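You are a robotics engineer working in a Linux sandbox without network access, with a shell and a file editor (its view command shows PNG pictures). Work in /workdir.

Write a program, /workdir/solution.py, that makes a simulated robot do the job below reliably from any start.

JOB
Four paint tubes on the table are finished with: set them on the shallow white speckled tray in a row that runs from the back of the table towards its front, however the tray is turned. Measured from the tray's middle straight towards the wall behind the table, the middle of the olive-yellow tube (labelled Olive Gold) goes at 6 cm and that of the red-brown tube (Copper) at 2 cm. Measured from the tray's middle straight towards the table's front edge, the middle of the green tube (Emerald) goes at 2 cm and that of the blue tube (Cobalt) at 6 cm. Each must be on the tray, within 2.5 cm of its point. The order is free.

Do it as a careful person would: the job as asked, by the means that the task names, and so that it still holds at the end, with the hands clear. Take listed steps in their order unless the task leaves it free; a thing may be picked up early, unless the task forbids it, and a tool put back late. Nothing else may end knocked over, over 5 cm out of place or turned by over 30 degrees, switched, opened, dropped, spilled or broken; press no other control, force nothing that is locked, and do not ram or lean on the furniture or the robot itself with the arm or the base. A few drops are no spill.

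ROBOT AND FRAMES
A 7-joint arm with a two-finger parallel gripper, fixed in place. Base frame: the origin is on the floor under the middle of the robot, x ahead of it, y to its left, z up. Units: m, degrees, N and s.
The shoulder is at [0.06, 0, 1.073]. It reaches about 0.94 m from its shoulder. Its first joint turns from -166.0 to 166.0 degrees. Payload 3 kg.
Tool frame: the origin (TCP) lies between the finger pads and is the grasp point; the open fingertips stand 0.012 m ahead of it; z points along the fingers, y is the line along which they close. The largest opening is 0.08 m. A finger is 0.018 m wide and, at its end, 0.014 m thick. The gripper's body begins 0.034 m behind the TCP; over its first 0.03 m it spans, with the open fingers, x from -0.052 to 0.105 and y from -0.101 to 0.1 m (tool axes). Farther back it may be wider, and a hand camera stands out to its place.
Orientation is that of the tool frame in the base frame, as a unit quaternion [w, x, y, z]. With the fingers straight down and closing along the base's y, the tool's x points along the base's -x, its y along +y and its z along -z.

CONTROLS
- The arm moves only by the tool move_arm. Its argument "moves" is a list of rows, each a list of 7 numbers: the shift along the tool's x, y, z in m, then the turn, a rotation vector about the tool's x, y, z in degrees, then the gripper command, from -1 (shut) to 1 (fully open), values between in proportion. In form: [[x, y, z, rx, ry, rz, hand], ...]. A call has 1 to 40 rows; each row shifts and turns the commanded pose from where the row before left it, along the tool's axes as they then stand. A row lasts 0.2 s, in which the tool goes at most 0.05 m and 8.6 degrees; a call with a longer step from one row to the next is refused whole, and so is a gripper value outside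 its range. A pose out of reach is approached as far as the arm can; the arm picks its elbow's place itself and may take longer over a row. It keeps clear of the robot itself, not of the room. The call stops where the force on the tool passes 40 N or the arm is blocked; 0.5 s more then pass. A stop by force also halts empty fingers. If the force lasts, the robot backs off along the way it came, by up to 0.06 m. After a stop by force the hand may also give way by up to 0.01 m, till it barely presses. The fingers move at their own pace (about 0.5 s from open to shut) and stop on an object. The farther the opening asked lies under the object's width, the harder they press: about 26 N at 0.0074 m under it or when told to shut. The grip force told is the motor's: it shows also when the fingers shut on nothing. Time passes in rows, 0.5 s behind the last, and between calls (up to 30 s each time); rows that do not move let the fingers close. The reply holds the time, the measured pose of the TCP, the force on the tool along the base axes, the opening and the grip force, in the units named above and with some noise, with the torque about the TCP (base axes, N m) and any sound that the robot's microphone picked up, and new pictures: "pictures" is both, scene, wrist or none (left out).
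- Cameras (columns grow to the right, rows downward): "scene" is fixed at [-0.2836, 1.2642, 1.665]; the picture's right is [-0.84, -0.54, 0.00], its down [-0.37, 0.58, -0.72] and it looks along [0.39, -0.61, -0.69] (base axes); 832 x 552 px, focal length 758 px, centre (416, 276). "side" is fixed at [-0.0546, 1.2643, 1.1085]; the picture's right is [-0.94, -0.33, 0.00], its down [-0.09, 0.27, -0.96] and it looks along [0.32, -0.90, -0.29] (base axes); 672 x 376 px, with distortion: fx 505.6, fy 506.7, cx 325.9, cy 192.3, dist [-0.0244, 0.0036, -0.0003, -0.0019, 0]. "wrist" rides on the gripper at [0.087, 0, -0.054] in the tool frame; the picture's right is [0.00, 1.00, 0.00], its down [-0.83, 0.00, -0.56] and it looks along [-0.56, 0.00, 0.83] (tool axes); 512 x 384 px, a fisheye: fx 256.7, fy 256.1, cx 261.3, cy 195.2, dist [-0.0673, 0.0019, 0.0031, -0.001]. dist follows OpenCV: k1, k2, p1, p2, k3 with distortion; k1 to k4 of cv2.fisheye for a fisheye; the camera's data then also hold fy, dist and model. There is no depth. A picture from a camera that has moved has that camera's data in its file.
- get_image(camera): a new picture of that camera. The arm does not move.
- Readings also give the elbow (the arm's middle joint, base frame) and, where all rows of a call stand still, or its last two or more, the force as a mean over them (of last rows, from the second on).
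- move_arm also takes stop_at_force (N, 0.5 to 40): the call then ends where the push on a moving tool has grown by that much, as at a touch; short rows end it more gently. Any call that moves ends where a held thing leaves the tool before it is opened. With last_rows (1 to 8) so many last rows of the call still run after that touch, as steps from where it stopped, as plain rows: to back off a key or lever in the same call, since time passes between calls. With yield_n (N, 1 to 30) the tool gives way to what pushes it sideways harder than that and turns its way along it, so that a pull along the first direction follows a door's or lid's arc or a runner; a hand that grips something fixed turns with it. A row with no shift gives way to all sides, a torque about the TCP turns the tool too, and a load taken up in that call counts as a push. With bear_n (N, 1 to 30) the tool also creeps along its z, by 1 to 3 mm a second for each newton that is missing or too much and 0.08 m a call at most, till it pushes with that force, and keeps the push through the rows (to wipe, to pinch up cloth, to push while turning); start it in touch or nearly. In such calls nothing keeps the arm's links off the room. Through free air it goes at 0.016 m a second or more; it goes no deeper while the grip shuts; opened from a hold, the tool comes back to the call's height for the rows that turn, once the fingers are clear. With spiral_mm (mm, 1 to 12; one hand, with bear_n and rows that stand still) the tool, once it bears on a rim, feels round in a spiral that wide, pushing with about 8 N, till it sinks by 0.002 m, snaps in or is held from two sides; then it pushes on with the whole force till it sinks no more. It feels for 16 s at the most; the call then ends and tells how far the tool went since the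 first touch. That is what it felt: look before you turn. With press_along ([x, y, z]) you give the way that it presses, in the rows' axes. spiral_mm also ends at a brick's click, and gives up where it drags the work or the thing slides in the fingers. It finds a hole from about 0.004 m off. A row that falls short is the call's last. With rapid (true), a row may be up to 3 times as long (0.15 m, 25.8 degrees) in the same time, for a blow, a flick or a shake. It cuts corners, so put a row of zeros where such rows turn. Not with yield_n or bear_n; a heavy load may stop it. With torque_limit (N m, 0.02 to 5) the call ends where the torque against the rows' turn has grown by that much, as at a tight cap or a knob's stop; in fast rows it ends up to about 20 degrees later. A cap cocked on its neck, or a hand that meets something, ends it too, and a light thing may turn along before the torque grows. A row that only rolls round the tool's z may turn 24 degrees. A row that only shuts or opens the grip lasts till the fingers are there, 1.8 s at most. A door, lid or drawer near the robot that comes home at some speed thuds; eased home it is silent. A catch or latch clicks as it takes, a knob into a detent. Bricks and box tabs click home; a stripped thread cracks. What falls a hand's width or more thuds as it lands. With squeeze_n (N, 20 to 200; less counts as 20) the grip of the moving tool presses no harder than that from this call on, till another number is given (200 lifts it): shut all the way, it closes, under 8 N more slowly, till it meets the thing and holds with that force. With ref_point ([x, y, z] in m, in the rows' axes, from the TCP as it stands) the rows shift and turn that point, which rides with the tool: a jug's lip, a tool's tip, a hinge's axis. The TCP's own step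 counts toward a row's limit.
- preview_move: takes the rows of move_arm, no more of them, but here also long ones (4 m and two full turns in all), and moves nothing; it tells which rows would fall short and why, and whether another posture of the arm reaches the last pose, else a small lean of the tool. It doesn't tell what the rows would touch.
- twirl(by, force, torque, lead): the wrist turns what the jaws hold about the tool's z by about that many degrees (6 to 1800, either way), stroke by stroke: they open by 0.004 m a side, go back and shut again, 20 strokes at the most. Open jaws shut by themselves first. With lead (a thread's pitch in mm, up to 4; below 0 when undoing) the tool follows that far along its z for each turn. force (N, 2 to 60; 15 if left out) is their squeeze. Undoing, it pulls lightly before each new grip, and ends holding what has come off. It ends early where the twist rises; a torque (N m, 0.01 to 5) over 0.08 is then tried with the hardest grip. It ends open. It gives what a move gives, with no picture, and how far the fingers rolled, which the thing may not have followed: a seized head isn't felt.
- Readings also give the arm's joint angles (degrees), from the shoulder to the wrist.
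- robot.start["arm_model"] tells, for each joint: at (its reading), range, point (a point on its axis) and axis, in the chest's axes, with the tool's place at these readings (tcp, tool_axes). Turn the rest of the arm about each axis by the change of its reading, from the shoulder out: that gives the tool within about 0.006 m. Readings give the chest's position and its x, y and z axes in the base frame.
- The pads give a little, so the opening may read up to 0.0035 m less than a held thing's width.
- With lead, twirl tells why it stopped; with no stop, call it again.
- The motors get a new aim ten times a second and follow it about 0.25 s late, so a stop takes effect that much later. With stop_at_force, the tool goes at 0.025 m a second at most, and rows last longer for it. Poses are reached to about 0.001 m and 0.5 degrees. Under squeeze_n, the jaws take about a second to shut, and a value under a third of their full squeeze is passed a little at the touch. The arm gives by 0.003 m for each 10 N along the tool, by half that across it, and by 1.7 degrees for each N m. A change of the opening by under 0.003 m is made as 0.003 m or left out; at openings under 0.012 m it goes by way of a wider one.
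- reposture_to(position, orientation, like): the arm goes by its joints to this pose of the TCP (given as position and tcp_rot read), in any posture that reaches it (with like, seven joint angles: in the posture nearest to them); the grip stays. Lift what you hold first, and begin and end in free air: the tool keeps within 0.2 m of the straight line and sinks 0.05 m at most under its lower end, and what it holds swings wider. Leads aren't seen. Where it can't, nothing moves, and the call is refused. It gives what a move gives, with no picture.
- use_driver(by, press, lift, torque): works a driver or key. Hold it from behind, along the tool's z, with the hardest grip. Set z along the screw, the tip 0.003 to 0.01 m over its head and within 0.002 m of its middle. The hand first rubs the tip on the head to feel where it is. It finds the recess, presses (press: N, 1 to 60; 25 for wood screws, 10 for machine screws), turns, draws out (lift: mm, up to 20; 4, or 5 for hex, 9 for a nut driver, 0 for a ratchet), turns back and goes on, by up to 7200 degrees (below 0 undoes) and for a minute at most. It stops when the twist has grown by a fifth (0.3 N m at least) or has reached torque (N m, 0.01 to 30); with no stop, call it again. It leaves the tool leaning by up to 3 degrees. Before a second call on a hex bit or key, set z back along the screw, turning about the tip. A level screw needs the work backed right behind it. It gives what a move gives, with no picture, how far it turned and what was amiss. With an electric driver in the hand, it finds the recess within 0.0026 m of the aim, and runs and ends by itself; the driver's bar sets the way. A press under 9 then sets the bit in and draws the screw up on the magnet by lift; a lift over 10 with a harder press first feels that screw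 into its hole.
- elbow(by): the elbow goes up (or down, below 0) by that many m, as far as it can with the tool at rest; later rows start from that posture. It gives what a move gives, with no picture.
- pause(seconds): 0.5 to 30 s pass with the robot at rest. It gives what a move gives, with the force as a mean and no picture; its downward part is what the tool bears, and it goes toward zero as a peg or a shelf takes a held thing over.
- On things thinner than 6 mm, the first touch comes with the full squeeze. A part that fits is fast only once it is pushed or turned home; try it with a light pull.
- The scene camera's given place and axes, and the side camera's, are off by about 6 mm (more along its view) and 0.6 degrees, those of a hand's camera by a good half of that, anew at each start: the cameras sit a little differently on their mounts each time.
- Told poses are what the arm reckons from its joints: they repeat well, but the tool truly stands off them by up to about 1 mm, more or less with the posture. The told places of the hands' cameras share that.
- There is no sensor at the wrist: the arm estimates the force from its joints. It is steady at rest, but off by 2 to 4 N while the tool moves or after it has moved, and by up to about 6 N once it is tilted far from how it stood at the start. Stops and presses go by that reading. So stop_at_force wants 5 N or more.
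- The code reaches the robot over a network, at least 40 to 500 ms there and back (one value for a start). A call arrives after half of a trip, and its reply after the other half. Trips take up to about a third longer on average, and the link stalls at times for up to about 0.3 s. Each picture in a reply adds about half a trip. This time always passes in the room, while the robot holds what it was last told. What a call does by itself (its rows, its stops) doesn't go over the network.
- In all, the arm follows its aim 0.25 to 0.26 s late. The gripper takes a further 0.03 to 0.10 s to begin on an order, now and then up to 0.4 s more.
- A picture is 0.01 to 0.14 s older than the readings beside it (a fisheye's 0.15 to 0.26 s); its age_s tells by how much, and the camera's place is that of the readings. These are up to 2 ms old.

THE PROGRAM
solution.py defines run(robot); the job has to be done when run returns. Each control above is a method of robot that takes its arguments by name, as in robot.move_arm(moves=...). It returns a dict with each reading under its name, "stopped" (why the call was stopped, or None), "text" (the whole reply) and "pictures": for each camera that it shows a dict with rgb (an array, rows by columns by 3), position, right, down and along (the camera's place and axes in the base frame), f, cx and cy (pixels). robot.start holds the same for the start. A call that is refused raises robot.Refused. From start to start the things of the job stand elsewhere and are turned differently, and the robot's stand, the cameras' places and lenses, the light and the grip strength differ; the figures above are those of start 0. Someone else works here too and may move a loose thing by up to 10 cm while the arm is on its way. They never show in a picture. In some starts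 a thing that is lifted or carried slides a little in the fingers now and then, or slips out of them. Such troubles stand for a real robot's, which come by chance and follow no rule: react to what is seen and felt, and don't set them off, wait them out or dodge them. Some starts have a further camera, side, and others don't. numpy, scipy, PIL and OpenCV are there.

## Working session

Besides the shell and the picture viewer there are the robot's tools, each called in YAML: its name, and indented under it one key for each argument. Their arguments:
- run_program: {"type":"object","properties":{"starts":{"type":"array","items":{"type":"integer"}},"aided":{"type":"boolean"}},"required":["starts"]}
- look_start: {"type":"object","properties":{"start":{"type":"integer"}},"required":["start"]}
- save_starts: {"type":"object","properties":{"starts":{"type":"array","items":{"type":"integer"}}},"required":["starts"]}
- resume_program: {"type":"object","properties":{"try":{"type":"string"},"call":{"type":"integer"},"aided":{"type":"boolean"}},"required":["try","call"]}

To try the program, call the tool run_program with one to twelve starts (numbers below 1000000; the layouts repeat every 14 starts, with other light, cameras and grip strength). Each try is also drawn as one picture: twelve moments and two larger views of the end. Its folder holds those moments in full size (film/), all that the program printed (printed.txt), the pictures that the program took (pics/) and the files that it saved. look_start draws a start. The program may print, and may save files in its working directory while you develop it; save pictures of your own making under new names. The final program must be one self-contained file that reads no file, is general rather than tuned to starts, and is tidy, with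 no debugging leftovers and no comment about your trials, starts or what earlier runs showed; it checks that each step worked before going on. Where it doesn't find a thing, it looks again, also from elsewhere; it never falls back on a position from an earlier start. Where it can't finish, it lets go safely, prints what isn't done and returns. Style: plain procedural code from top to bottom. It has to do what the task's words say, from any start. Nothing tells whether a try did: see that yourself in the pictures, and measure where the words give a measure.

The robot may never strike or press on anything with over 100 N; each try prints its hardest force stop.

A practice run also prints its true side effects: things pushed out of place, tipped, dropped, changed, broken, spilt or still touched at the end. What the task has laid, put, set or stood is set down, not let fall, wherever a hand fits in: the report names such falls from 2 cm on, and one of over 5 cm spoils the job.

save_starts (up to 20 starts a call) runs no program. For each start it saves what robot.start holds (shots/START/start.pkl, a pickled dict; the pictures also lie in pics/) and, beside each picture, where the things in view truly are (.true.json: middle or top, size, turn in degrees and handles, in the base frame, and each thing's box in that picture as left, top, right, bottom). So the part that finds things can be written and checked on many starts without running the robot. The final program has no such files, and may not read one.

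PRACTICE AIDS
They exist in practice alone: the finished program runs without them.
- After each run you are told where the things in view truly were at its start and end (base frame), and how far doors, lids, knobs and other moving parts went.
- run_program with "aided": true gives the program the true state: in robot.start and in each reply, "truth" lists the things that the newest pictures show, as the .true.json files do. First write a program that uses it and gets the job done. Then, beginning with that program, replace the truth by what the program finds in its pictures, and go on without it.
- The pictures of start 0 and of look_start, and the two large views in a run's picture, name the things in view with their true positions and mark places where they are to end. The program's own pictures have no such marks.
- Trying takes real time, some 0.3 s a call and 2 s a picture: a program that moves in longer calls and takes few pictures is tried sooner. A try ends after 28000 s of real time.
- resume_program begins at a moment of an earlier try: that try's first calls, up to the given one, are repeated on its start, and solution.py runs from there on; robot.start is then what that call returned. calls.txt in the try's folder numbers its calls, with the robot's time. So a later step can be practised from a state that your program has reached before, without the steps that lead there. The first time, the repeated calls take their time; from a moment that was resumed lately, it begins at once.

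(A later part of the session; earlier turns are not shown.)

View /workdir/dev/scene_a.png

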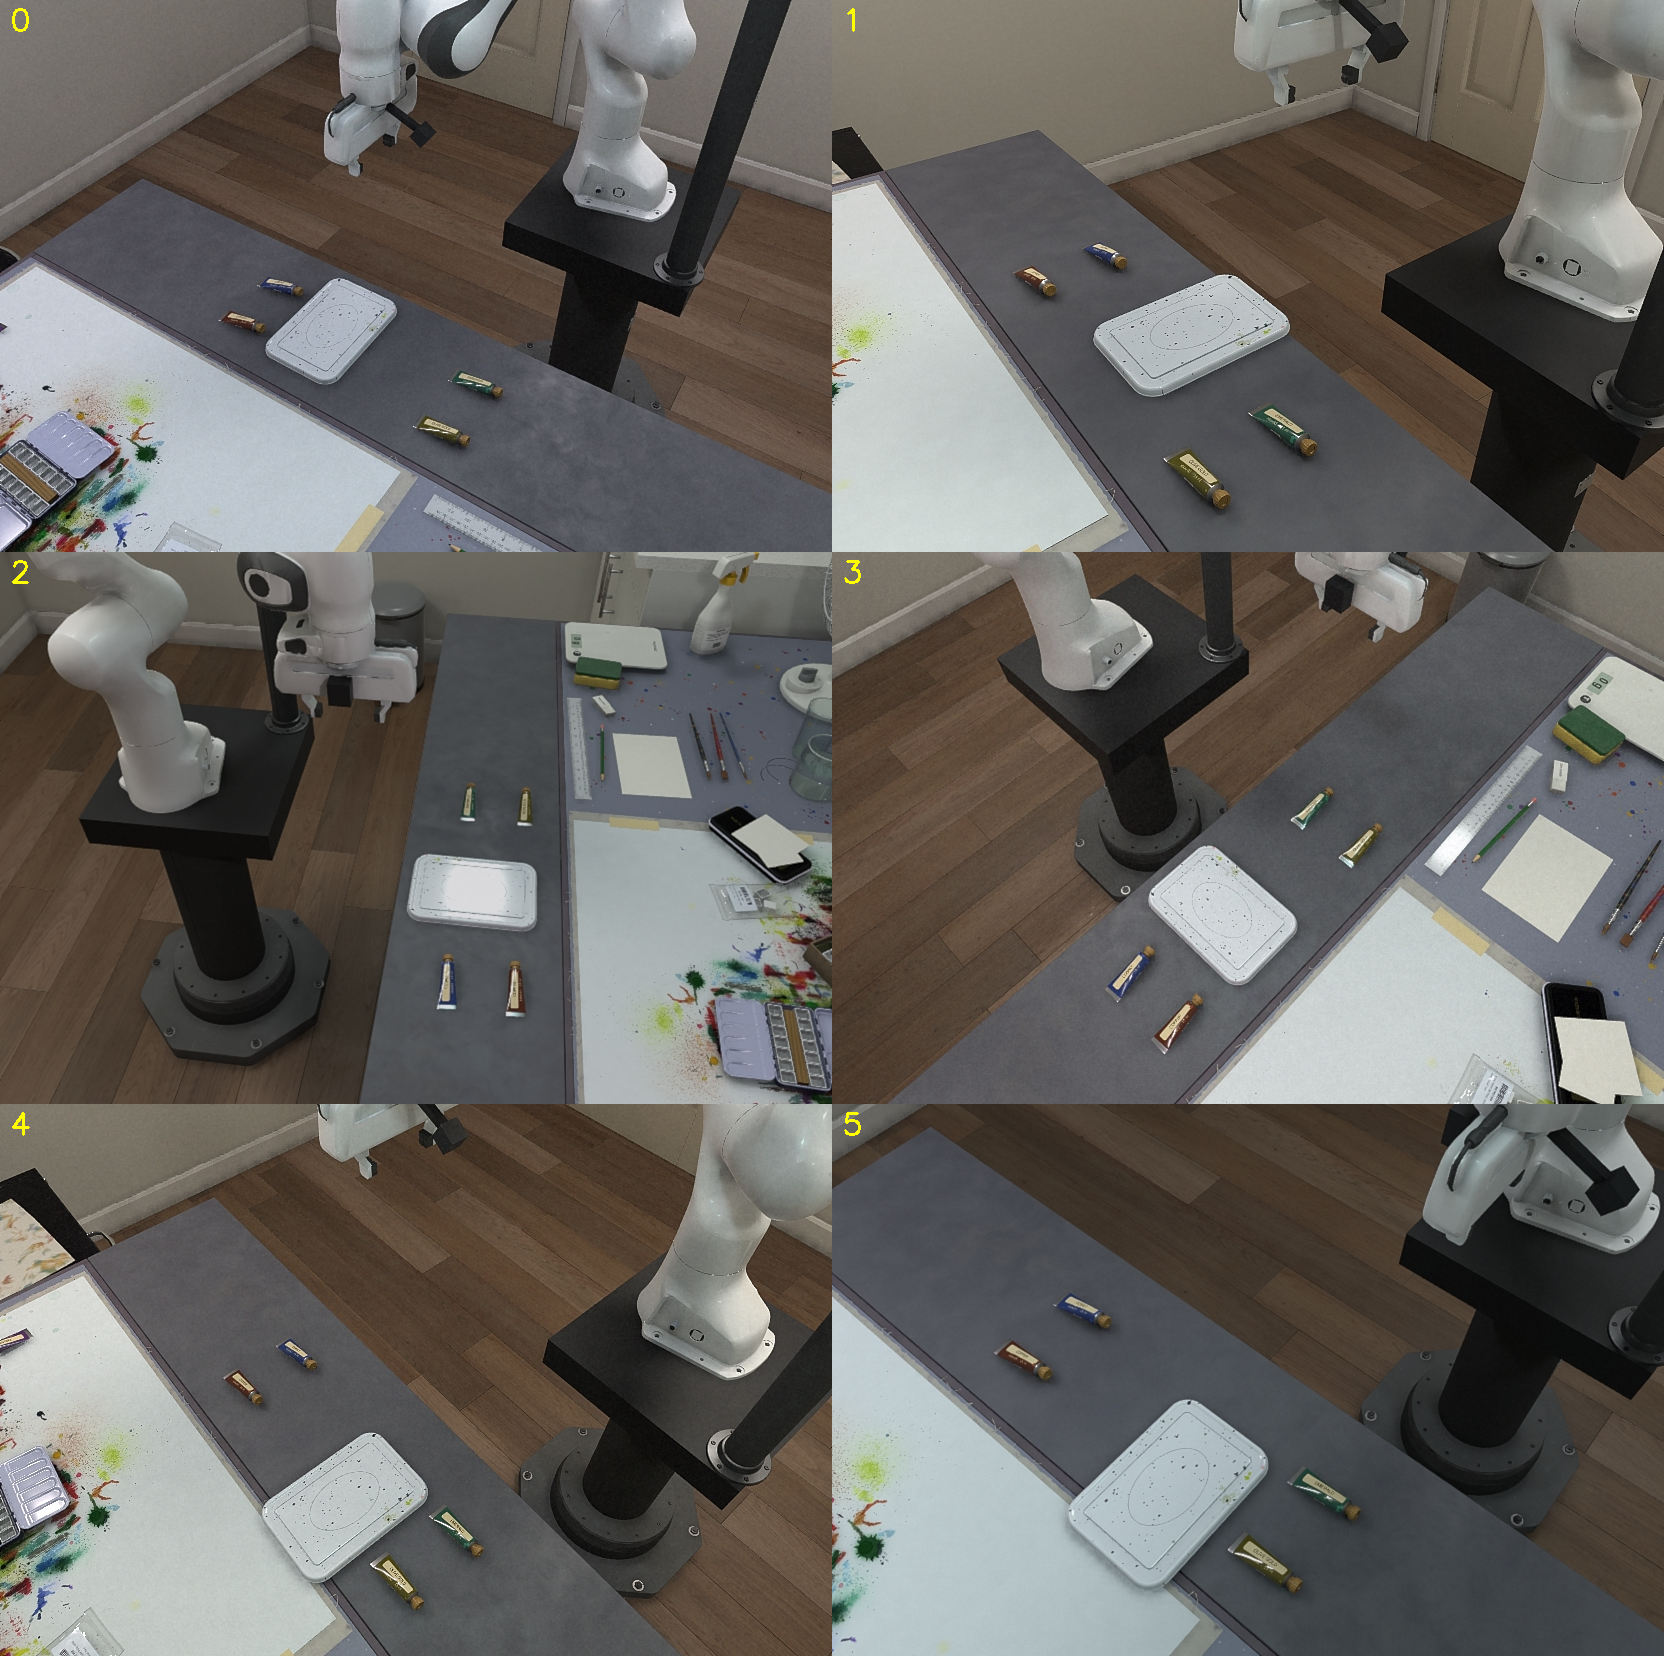

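View /workdir/dev/scene_b.png

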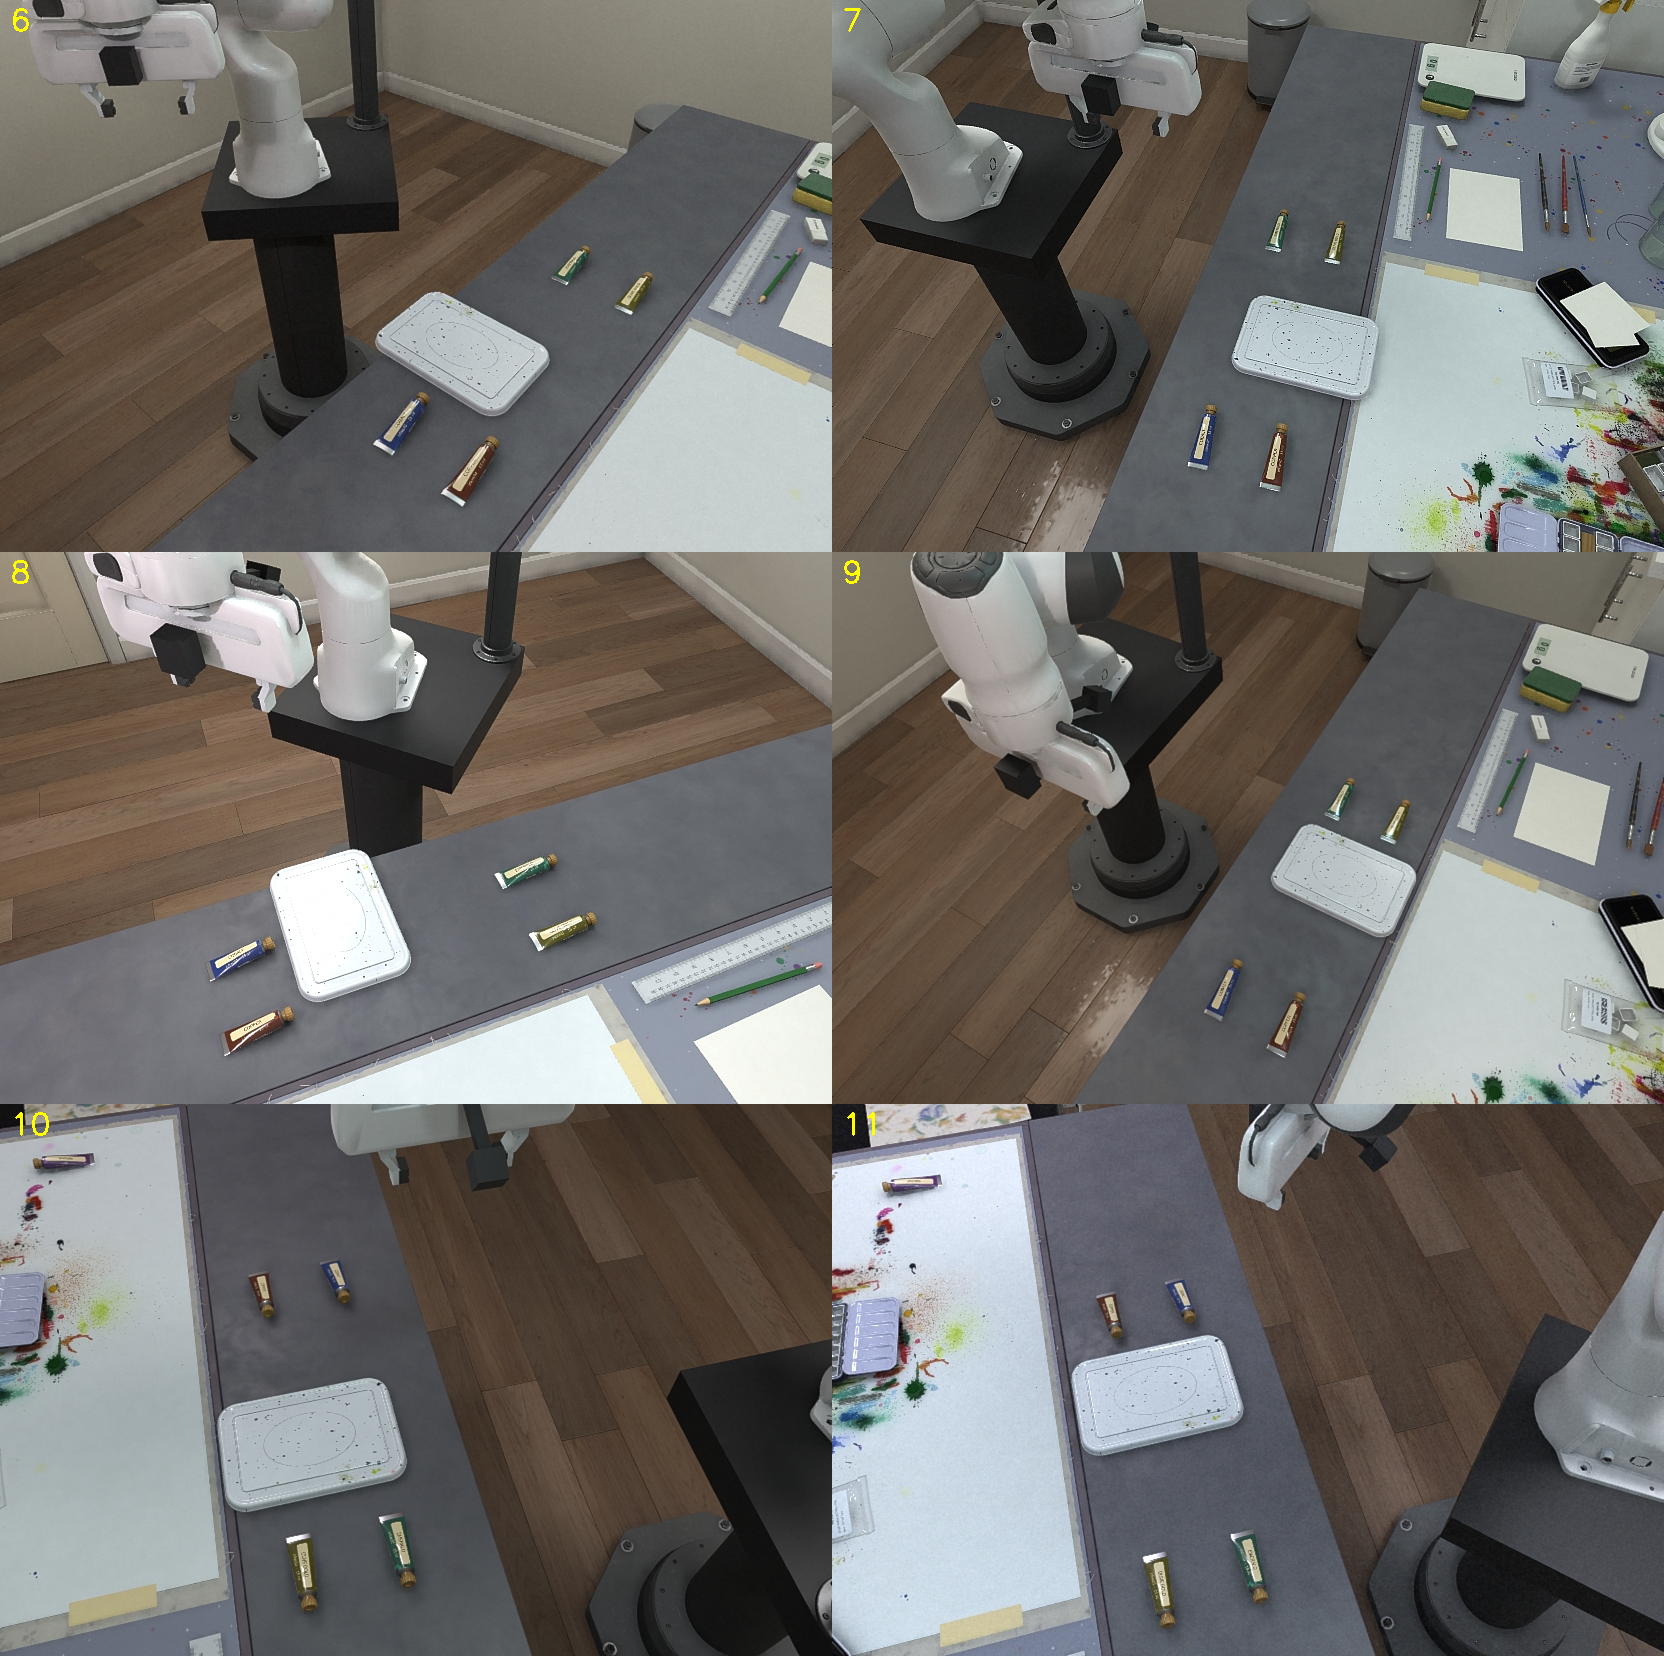

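View /workdir/dev/wrist_all.png

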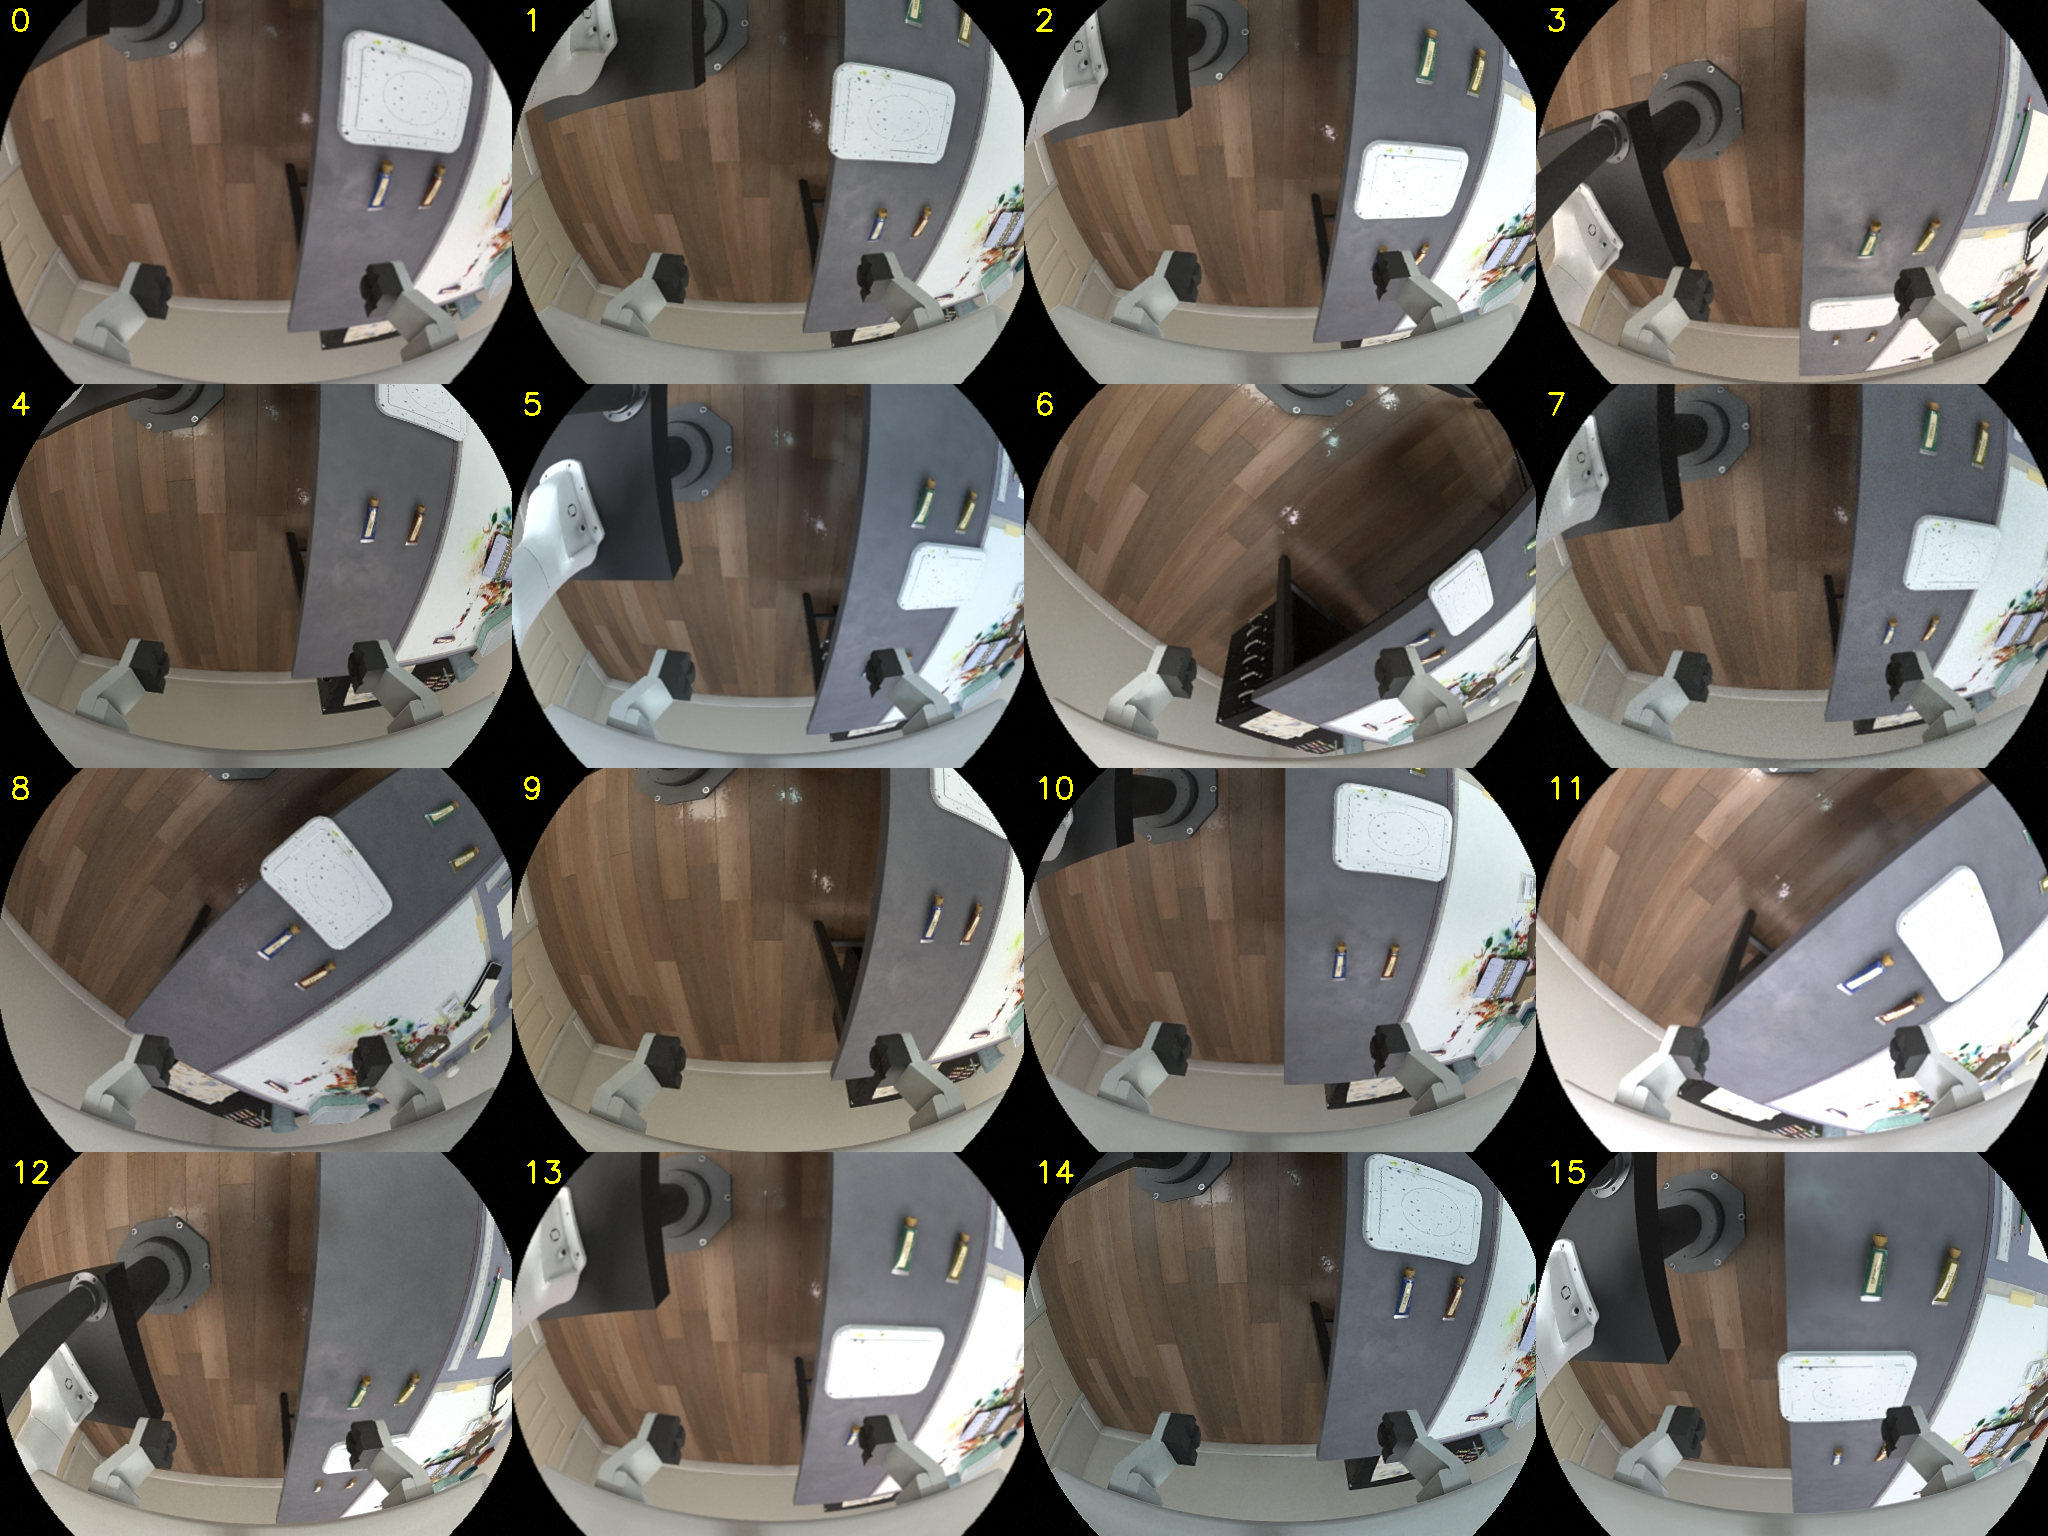

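```bash
cd /workdir && cat > solution.py <<'EOF'
import numpy as np, pickle
from scipy.spatial.transform import Rotation as Rot

def tool_rot(yaw):
    return Rot.from_euler('z', yaw, degrees=True) * Rot.from_quat([0, 1, 0, 0])

def run(robot):
    S = {'r': robot.start}
    log = []
    def keep(r, tag):
        S['r'] = r
        print(tag, 't', r['time'], r['position'], 'F', r['contact_force'], 'w', r['gripper_width'], r['finger_force'], r['stopped'], r['joint angles'])
        if r.get('pictures'):
            log.append((tag, r))
        return r
    def go(p, yaw, hand, step=0.04, tag='', **kw):
        r = S['r']
        q = r['tcp_rot']
        R0 = Rot.from_quat([q[1], q[2], q[3], q[0]])
        d = np.array(p) - np.array(r['position'])
        rv = (R0.inv() * tool_rot(yaw)).as_rotvec()
        n = int(max(1, np.ceil(np.linalg.norm(d) / step), np.ceil(np.degrees(np.linalg.norm(rv)) / 8)))
        rows = []
        for i in range(n):
            Ri = R0 * Rot.from_rotvec(rv * i / n)
            rows.append([*map(float, Ri.inv().apply(d / n)), *map(float, np.degrees(rv / n)), hand])
        return keep(robot.move_arm(moves=rows, **kw), tag)
    T = robot.start['truth']
    print(T)
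    tray = [t for t in T if 'lid' in t['name']][0] if isinstance(T, list) else None
    c = np.array(tray['centre'])
    tubes = sorted([t for t in T if t['name'] == 'paint tube'], key=lambda t: (t['centre'][0], -t['centre'][1]))
    go([c[0], c[1], 1.1], 0, 1, tag='high', pictures='both')
    go([c[0], c[1] + 0.1, 1.15], 90, 1, tag='high90', pictures='wrist')
    go([c[0], c[1], 0.95], 0, 1, tag='mid', pictures='wrist')
    go([c[0], c[1], 0.86], 0, 1, tag='low', pictures='wrist')
    for t, off in zip(tubes, (0.06, -0.02, 0.02, -0.06)):
        p = np.array(t['centre']); yaw = t['yaw'] - 90
        ax = np.array([-np.cos(np.radians(yaw)), -np.sin(np.radians(yaw))])
        g = p[:2] + 0.006 * ax
        go([*g, 0.86], yaw, 1, tag='hover', pictures='wrist')
        go([*g, 0.80], yaw, 0.3, tag='near', pictures='wrist')
        go([*g, 0.7745], yaw, 0.3, step=0.01, tag='down', stop_at_force=8, pictures='wrist')
        r = keep(robot.move_arm(moves=[[0]*6 + [-1]] * 2, squeeze_n=20), 'grip')
        print(r['text'])
        w = r['gripper_width']
        go([*g, 0.82], yaw, -1, step=0.02, tag='lift', pictures='wrist')
        go([c[0] - 0.006, c[1] + off, 0.82], 0, -1, tag='over', pictures='both')
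        go([c[0] - 0.006, c[1] + off, 0.79], 0, -1, step=0.02, tag='lower')
        r = go([c[0] - 0.006, c[1] + off, 0.772], 0, -1, step=0.002, tag='touch', stop_at_force=6, pictures='wrist')
        print(r['text'])
        h = (w + 0.007) / 0.04 - 1
        keep(robot.move_arm(moves=[[0]*6 + [h]] * 2, pictures='wrist'), 'open')
        go([c[0] - 0.006, c[1] + off, 0.86], 0, h, step=0.02, tag='up', pictures='wrist')
    go([c[0], c[1], 0.95], 0, 1, tag='end', pictures='both')
    pickle.dump(log, open('log.pkl', 'wb'))
EOF
```

```text
(no output)
```

run_program:
  starts: [0]
  aided: true

```text
start 0: the program ran to its end; ended at 91 s after 45 calls; force stops 0; side effects: none; picture: runs/002_start0/film.png
truly, at the start (base frame, m): paint tube middle [0.011, 0.71, 0.767], turned 90.0 degrees; wipes tub lid middle [0.261, 0.633, 0.765], turned 0.0 degrees; paint tube middle [0.392, 0.703, 0.767], turned 93.0 degrees; paint tube middle [0.011, 0.61, 0.767], turned 90.0 degrees; paint tube middle [0.392, 0.606, 0.767], turned 94.0 degrees; tube cap middle [0.354, 0.603, 0.772], turned 94.0 degrees; tube cap middle [0.354, 0.701, 0.772], turned 93.0 degrees; tube cap middle [-0.027, 0.61, 0.772], turned 90.0 degrees
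truly, at the end (base frame, m): paint tube middle [0.26, 0.696, 0.777], turned 95.0 degrees; wipes tub lid middle [0.261, 0.634, 0.765], turned 0.0 degrees; paint tube middle [0.261, 0.653, 0.777], turned 90.0 degrees; paint tube middle [0.26, 0.618, 0.777], turned 98.0 degrees; paint tube middle [0.261, 0.573, 0.777], turned 90.0 degrees; tube cap middle [0.222, 0.653, 0.782], turned 90.0 degrees; tube cap middle [0.222, 0.613, 0.782], turned 98.0 degrees; tube cap middle [0.223, 0.573, 0.782], turned 90.0 degrees; tube cap middle [0.222, 0.693, 0.782], turned 95.0 degrees; mixing flap middle [0.431, 1.009, 0.773], turned to 184.0 degrees (shut 0.0, open 184.0)
truly, parts that move: mixing flap turns from 0 (shut) to 184 (open) degrees: 184 at the start, 184 to 184 on the way, 184 at the end; paper tin lid turns from 0 (shut) to 150 (open) degrees: -0 at the start, -0 to -0 on the way, -0 at the end
 37.9, 3.8, 95.8, -3.0, 46.7, 75.4]
hover t 71.3 [0.3864, 0.6061, 0.8601] F [-0.9, -0.2, 0.3] w 0.08 0.1 None [59.0, 38.8, 3.2, 94.0, -2.7, 47.1, 59.0]
near t 72.9 [0.3862, 0.6056, 0.8005] F [0.0, 0.3, 0.9] w 0.052 0.0 None [59.3, 45.1, 2.8, 92.9, -3.1, 42.1, 59.9]
down t 75.0 [0.3858, 0.6055, 0.7746] F [-0.3, -0.6, 0.9] w 0.052 0.0 None [59.3, 48.1, 2.7, 92.0, -3.4, 40.1, 59.5]
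grip t 77.5 [0.3859, 0.6055, 0.7746] F [-0.8, -0.7, 0.3] w 0.022 18.1 None [59.0, 48.0, 3.0, 92.2, -3.1, 39.7, 59.2]
time: 77.5
position: [0.3859, 0.6055, 0.7746]
tcp_rot: [-0.001, -0.037, 0.999, 0.003]
contact_force: [-0.8, -0.7, 0.3]
mean force: [-0.85, -0.71, 0.56]
torque: [0.02, -0.07, 0.01]
gripper_width: 0.022
finger_force: 18.1
joint angles: [59.0, 48.0, 3.0, 92.2, -3.1, 39.7, 59.2]
elbow: [0.205, 0.2509, 1.2229]
joints allow a turn about the tool's z of: [80.0, -300.0]
chest position: [0.0, -0.0, 1.0731]
chest axes: [[1.0, 0.0, 0.0], [0.0, 1.0, 0.0], [0.0, 0.0, 1.0]]
lift t 79.0 [0.3859, 0.6055, 0.8192] F [-1.1, -0.8, -0.9] w 0.022 17.8 None [59.3, 43.0, 2.9, 93.4, -3.1, 43.8, 59.9]
over t 81.0 [0.2556, 0.5724, 0.8204] F [0.2, -0.8, -0.3] w 0.022 17.4 None [67.3, 31.3, 3.7, 115.0, -3.2, 33.7, 73.1]
lower t 82.6 [0.2545, 0.5736, 0.7903] F [-0.6, 0.0, 0.7] w 0.022 17.6 None [67.9, 35.2, 3.2, 113.8, -3.9, 31.3, 73.8]
touch t 84.7 [0.2544, 0.5735, 0.7845] F [-0.4, 0.1, 1.2] w 0.022 18.3 stopped in row 6: the force on the tool changed by as much as was asked; the commanded pose now lies on the row's line, as far along as the tool got [68.0, 36.0, 3.2, 113.5, -4.0, 30.8, 73.9]
time: 84.7
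position: [0.2544, 0.5735, 0.7845]
tcp_rot: [0.001, -0.002, 1.0, -0.002]
contact_force: [-0.4, 0.1, 1.2]
torque: [-0.15, 0.05, 0.05]
gripper_width: 0.022
finger_force: 18.3
joint angles: [68.0, 36.0, 3.2, 113.5, -4.0, 30.8, 73.9]
elbow: [0.15, 0.2361, 1.28]
joints allow a turn about the tool's z of: [80.0, -320.0]
chest position: [0.0, -0.0, 1.0731]
chest axes: [[1.0, 0.0, 0.0], [0.0, 1.0, 0.0], [0.0, 0.0, 1.0]]
stopped in row 6: the force on the tool changed by as much as was asked; the commanded pose now lies on the row's line, as far along as the tool got
open t 86.2 [0.2544, 0.5735, 0.7845] F [-0.1, 0.4, 0.4] w 0.029 0.0 None [68.0, 36.0, 3.2, 113.5, -4.0, 30.8, 73.9]
up t 88.3 [0.2548, 0.5727, 0.8602] F [-0.5, -0.9, 0.1] w 0.029 0.0 None [67.2, 26.6, 4.1, 115.5, -2.8, 37.8, 73.4]
end t 90.1 [0.2611, 0.6327, 0.9498] F [0.1, 0.2, -0.1] w 0.08 0.1 None [68.1, 27.2, 4.9, 99.1, -3.0, 54.0, 74.2]
```

```bash
cd /workdir && ls runs/002_start0 runs/002_start0/* | head -80; grep -E "^(high|mid|low|hover|near|down|grip|lift|over|touch|open|up|end) " runs/002_start0/printed.txt | cut -c1-130; head -c 1500 runs/002_start0/calls.txt
```

```text
runs/002_start0/calls.txt
runs/002_start0/film.png
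runs/002_start0/log.pkl
runs/002_start0/printed.txt
runs/002_start0/solution.py

runs/002_start0:
calls.txt
film
film.png
log.pkl
pics
printed.txt
solution.py

runs/002_start0/film:
00_0s.png
01_9s.png
02_21s.png
03_23s.png
04_35s.png
05_43s.png
06_54s.png
07_62s.png
08_73s.png
09_79s.png
10_86s.png
11_91s.png

runs/002_start0/pics:
000_scene.json
000_scene.png
000_side.json
000_side.png
000_wrist.json
000_wrist.png
001_scene.json
001_scene.png
001_wrist.json
001_wrist.png
002_wrist.json
002_wrist.png
003_wrist.json
003_wrist.png
005_wrist.json
005_wrist.png
006_wrist.json
006_wrist.png
007_wrist.json
007_wrist.png
009_wrist.json
009_wrist.png
011_wrist.json
011_wrist.png
013_scene.json
013_scene.png
013_wrist.json
013_wrist.png
015_wrist.json
015_wrist.png
016_wrist.json
016_wrist.png
018_wrist.json
018_wrist.png
019_wrist.json
019_wrist.png
020_wrist.json
020_wrist.png
022_wrist.json
022_wrist.png
024_wrist.json
024_wrist.png
026_scene.json
026_scene.png
026_wrist.json
026_wrist.png
028_wrist.json
028_wrist.png
029_wrist.json
029_wrist.png
high t 2.0 [0.2609, 0.6331, 1.1002] F [-1.2, -0.8, 0.3] w 0.08 0.0 None [67.1, 20.0, 6.4, 87.2, -2.4, 72.9, 73.9]
mid t 9.1 [0.2614, 0.6334, 0.9503] F [-1.2, 0.1, 1.4] w 0.08 0.1 None [71.8, 27.0, 0.5, 99.3, 0.1, 53.5, 72.4]
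low t 10.7 [0.2607, 0.6328, 0.8594] F [-1.1, -0.6, -0.6] w 0.08 0.0 None [71.7, 35.1, 0.7, 100.7, -0.7, 44.3, 72.7]
hover t 13.2 [0.005, 0.7082, 0.8591] F [-0.2, -0.7, 1.3] w 0.08 0.0 None [92.3, 42.9, 2.7, 86.9, -2.5, 50.5, 95.9]
near t 14.6 [0.0045, 0.7107, 0.8014] F [-0.6, -1.0, 0.3] w 0.052 0.0 None [92.3, 49.1, 2.6, 85.2, -2.8, 45.8, 95.9]
down t 16.8 [0.0054, 0.7098, 0.774] F [-0.3, -0.4, 0.9] w 0.052 0.1 None [92.1, 51.8, 2.7, 84.9, -2.8, 43.0, 95.7]
grip t 19.1 [0.0054, 0.7096, 0.7734] F [0.0, 0.1, 0.8] w 0.0222 18.0 None [92.1, 51.9, 2.7, 84.9, -2.8, 43.0, 95.7]
lift t 20.6 [0.0047, 0.7103, 0.8197] F [-1.6, -1.3, -1.2] w 0.0222 18.3 None [92.2, 47.2, 2.8, 85.7, -2.8, 47.5, 95.9]
over t 23.0 [0.2553, 0.6926, 0.8212] F [-0.7, -0.3, -0.2] w 0.0222 17.5 None [73.3, 47.8, 1.3, 84.3, -1.5, 47.3, 75.2]
touch t 27.0 [0.2552, 0.6928, 0.7836] F [-1.1, -0.6, 1.2] w 0.0222 17.5 stopped in row 7: the force on the tool changed by as much
open t 28.8 [0.2552, 0.6928, 0.7836] F [-1.0, -0.4, 0.6] w 0.0292 0.1 None [73.3, 52.4, 1.3, 81.9, -1.5, 46.0, 75.3]
up t 30.6 [0.2552, 0.6923, 0.8597] F [-1.3, 0.1, 0.4] w 0.0292 0.0 None [72.9, 44.2, 1.7, 84.5, -1.4, 51.2, 74.8]
hover t 33.1 [0.0047, 0.61, 0.86] F [-0.6, -0.5, 0.5] w 0.0796 0.0 None [90.0, 27.8, 5.4, 113.6, -4.6, 38.8, 98.5]
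near t 34.5 [0.0044, 0.6105, 0.7998] F [-0.5, 0.1, 1.1] w 0.0516 0.0 None [89.8, 35.0, 5.3, 112.3, -5.1, 33.1, 98.1]
down t 36.7 [0.0053, 0.6094, 0.7743] F [-0.5, -0.4, 0.3] w 0.0516 0.2 None [90.6, 38.0, 4.4, 111.8, -5.7, 30.3, 99.2]
grip t 39.1 [0.0051, 0.6093, 0.7743] F [-0.5, -0.4, 0.4] w 0.022 18.0 None [90.6, 38.0, 4.5, 111.9, -5.7, 30.3, 99.2]
lift t 40.6 [0.0049, 0.6097, 0.8198] F [-0.4, 0.3, -0.8] w 0.022 17.8 None [89.6, 32.4, 5.5, 113.0, -4.6, 34.9, 98.2]
over t 43.1 [0.2546, 0.6144, 0.8199] F [0.4, -1.1, 0.2] w 0.022 17.3 None [69.4, 36.5, 3.1, 105.4, -3.0, 38.0, 74.2]
touch t 46.9 [0.255, 0.6134, 0.7844] F [-0.2, -1.0, 2.3] w 0.022 17.9 stopped in row 6: the force on the tool changed by as much a
open t 48.6 [0.255, 0.6134, 0.7844] F [0.1, -0.7, 1.9] w 0.0292 0.1 None [69.6, 40.6, 2.8, 104.6, -3.4, 34.7, 74.4]
up t 50.5 [0.2547, 0.6124, 0.8597] F [0.2, -0.8, -0.9] w 0.0292 0.1 None [68.9, 32.0, 3.7, 106.2, -2.5, 42.0, 73.8]
hover t 52.4 [0.387, 0.7027, 0.8606] F [0.0, -0.6, 0.6] w 0.0798 0.0 None [63.5, 57.1, 2.7, 61.0, -2.9, 62.2, 63.6]
near t 54.3 [0.3859, 0.7022, 0.7999] F [-0.2, 0.7, 0.7] w 0.0516 0.0 None [63.3, 62.4, 3.0, 60.6, -2.9, 56.8, 63.1]
down t 56.4 [0.3865, 0.703, 0.7743] F [-0.6, -0.5, 0.1] w 0.0516 0.2 None [63.6, 65.9, 2.7, 57.9, -3.1, 56.2, 63.3]
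grip t 58.9 [0.3864, 0.703, 0.7744] F [-0.1, -0.2, 0.4] w 0.022 17.8 None [63.6, 65.9, 2.7, 58.0, -3.1, 56.2, 63.3]
lift t 60.4 [0.3859, 0.7027, 0.8194] F [0.2, -0.2, -0.2] w 0.022 17.9 None [63.5, 60.7, 2.8, 60.7, -3.1, 58.7, 63.4]
over t 62.3 [0.2549, 0.6532, 0.821] F [-0.1, 0.1, 0.1] w 0.022 18.6 None [70.4, 41.8, 3.4, 95.5, -3.2, 42.6, 75.6]
touch t 65.8 [0.2549, 0.6535, 0.7845] F [0.4, -0.6, 0.2] w 0.022 17.4 stopped in row 5: the force on the tool changed by as much a
open t 67.5 [0.2548, 0.6531, 0.7844] F [0.9, -1.0, -0.2] w 0.0292 0.1 None [70.4, 46.0, 3.3, 94.2, -3.5, 40.0, 75.1]
up t 69.4 [0.2547, 0.6526, 0.86] F [-0.9, -0.6, -0.6] w 0.0292 0.2 None [70.1, 37.9, 3.8, 95.8, -3.0, 46.7, 75.4]
hover t 71.3 [0.3864, 0.6061, 0.8601] F [-0.9, -0.2, 0.3] w 0.08 0.1 None [59.0, 38.8, 3.2, 94.0, -2.7, 47.1, 59.0]
near t 72.9 [0.3862, 0.6056, 0.8005] F [0.0, 0.3, 0.9] w 0.052 0.0 None [59.3, 45.1, 2.8, 92.9, -3.1, 42.1, 59.9]
down t 75.0 [0.3858, 0.6055, 0.7746] F [-0.3, -0.6, 0.9] w 0.052 0.0 None [59.3, 48.1, 2.7, 92.0, -3.4, 40.1, 59.5]
grip t 77.5 [0.3859, 0.6055, 0.7746] F [-0.8, -0.7, 0.3] w 0.022 18.1 None [59.0, 48.0, 3.0, 92.2, -3.1, 39.7, 59.2]
lift t 79.0 [0.3859, 0.6055, 0.8192] F [-1.1, -0.8, -0.9] w 0.022 17.8 None [59.3, 43.0, 2.9, 93.4, -3.1, 43.8, 59.9]
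over t 81.0 [0.2556, 0.5724, 0.8204] F [0.2, -0.8, -0.3] w 0.022 17.4 None [67.3, 31.3, 3.7, 115.0, -3.2, 33.7, 73.1]
touch t 84.7 [0.2544, 0.5735, 0.7845] F [-0.4, 0.1, 1.2] w 0.022 18.3 stopped in row 6: the force on the tool changed by as much a
open t 86.2 [0.2544, 0.5735, 0.7845] F [-0.1, 0.4, 0.4] w 0.029 0.0 None [68.0, 36.0, 3.2, 113.5, -4.0, 30.8, 73.9]
up t 88.3 [0.2548, 0.5727, 0.8602] F [-0.5, -0.9, 0.1] w 0.029 0.0 None [67.2, 26.6, 4.1, 115.5, -2.8, 37.8, 73.4]
end t 90.1 [0.2611, 0.6327, 0.9498] F [0.1, 0.2, -0.1] w 0.08 0.1 None [68.1, 27.2, 4.9, 99.1, -3.0, 54.0, 74.2]
1 2.0 s move_arm
2 5.6 s move_arm
3 9.1 s move_arm
4 10.7 s move_arm
5 13.2 s move_arm
6 14.6 s move_arm
7 16.8 s move_arm
8 19.1 s move_arm
9 20.6 s move_arm
10 23.0 s move_arm
11 24.7 s move_arm
12 27.0 s move_arm
13 28.8 s move_arm
14 30.6 s move_arm
15 33.1 s move_arm
16 34.5 s move_arm
17 36.7 s move_arm
18 39.1 s move_arm
19 40.6 s move_arm
20 43.1 s move_arm
21 44.8 s move_arm
22 46.9 s move_arm
23 48.6 s move_arm
24 50.5 s move_arm
25 52.4 s move_arm
26 54.3 s move_arm
27 56.4 s move_arm
28 58.9 s move_arm
29 60.4 s move_arm
30 62.3 s move_arm
31 64.0 s move_arm
32 65.8 s move_arm
33 67.5 s move_arm
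34 69.4 s move_arm
35 71.3 s move_arm
36 72.9 s move_arm
37 75.0 s move_arm
38 77.5 s move_arm
39 79.0 s move_arm
40 81.0 s move_arm
41 82.6 s move_arm
42 84.7 s move_arm
43 86.2 s move_arm
44 88.3 s move_arm
45 90.1 s move_arm
```

View /workdir/runs/002_start0/film.png

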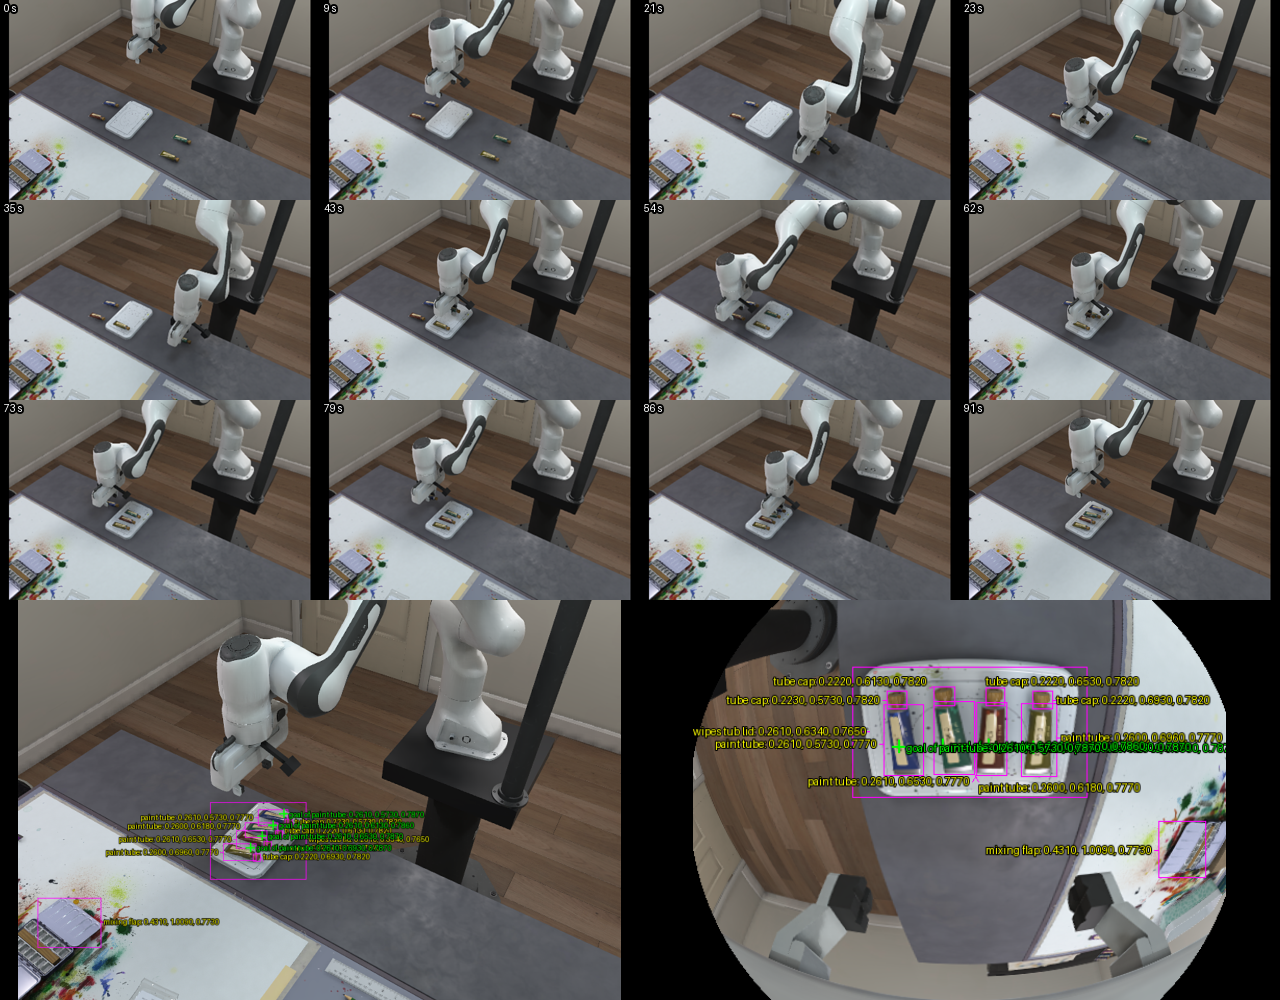

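```bash
cd /workdir && python3 -c "
import pickle, numpy as np, cv2
L=pickle.load(open('runs/002_start0/log.pkl','rb'))
print([(i,t) for i,(t,r) in enumerate(L)])
def sheet(idx,name,cols=3,sc=1.25):
    ims=[]
    for i in idx:
        im=L[i][1]['pictures']['wrist']['rgb'][:,:,::-1].copy()
        im=cv2.resize(im,None,fx=sc,fy=sc,interpolation=cv2.INTER_CUBIC)
        cv2.putText(im,f'{i} {L[i][0]}',(10,30),0,0.8,(0,255,255),2)
        ims.append(im)
    cv2.imwrite(name,np.vstack([np.hstack(ims[i:i+cols]) for i in range(0,len(ims),cols)]))
sheet([0,1,2,3,4,6],'dev/a.png')
sheet([20,22,23,24,25,26,27,34,36],'dev/b.png')
"
```

```text
[(0, 'high'), (1, 'high90'), (2, 'mid'), (3, 'low'), (4, 'hover'), (5, 'near'), (6, 'down'), (7, 'lift'), (8, 'over'), (9, 'touch'), (10, 'open'), (11, 'up'), (12, 'hover'), (13, 'near'), (14, 'down'), (15, 'lift'), (16, 'over'), (17, 'touch'), (18, 'open'), (19, 'up'), (20, 'hover'), (21, 'near'), (22, 'down'), (23, 'lift'), (24, 'over'), (25, 'touch'), (26, 'open'), (27, 'up'), (28, 'hover'), (29, 'near'), (30, 'down'), (31, 'lift'), (32, 'over'), (33, 'touch'), (34, 'open'), (35, 'up'), (36, 'end')]
```

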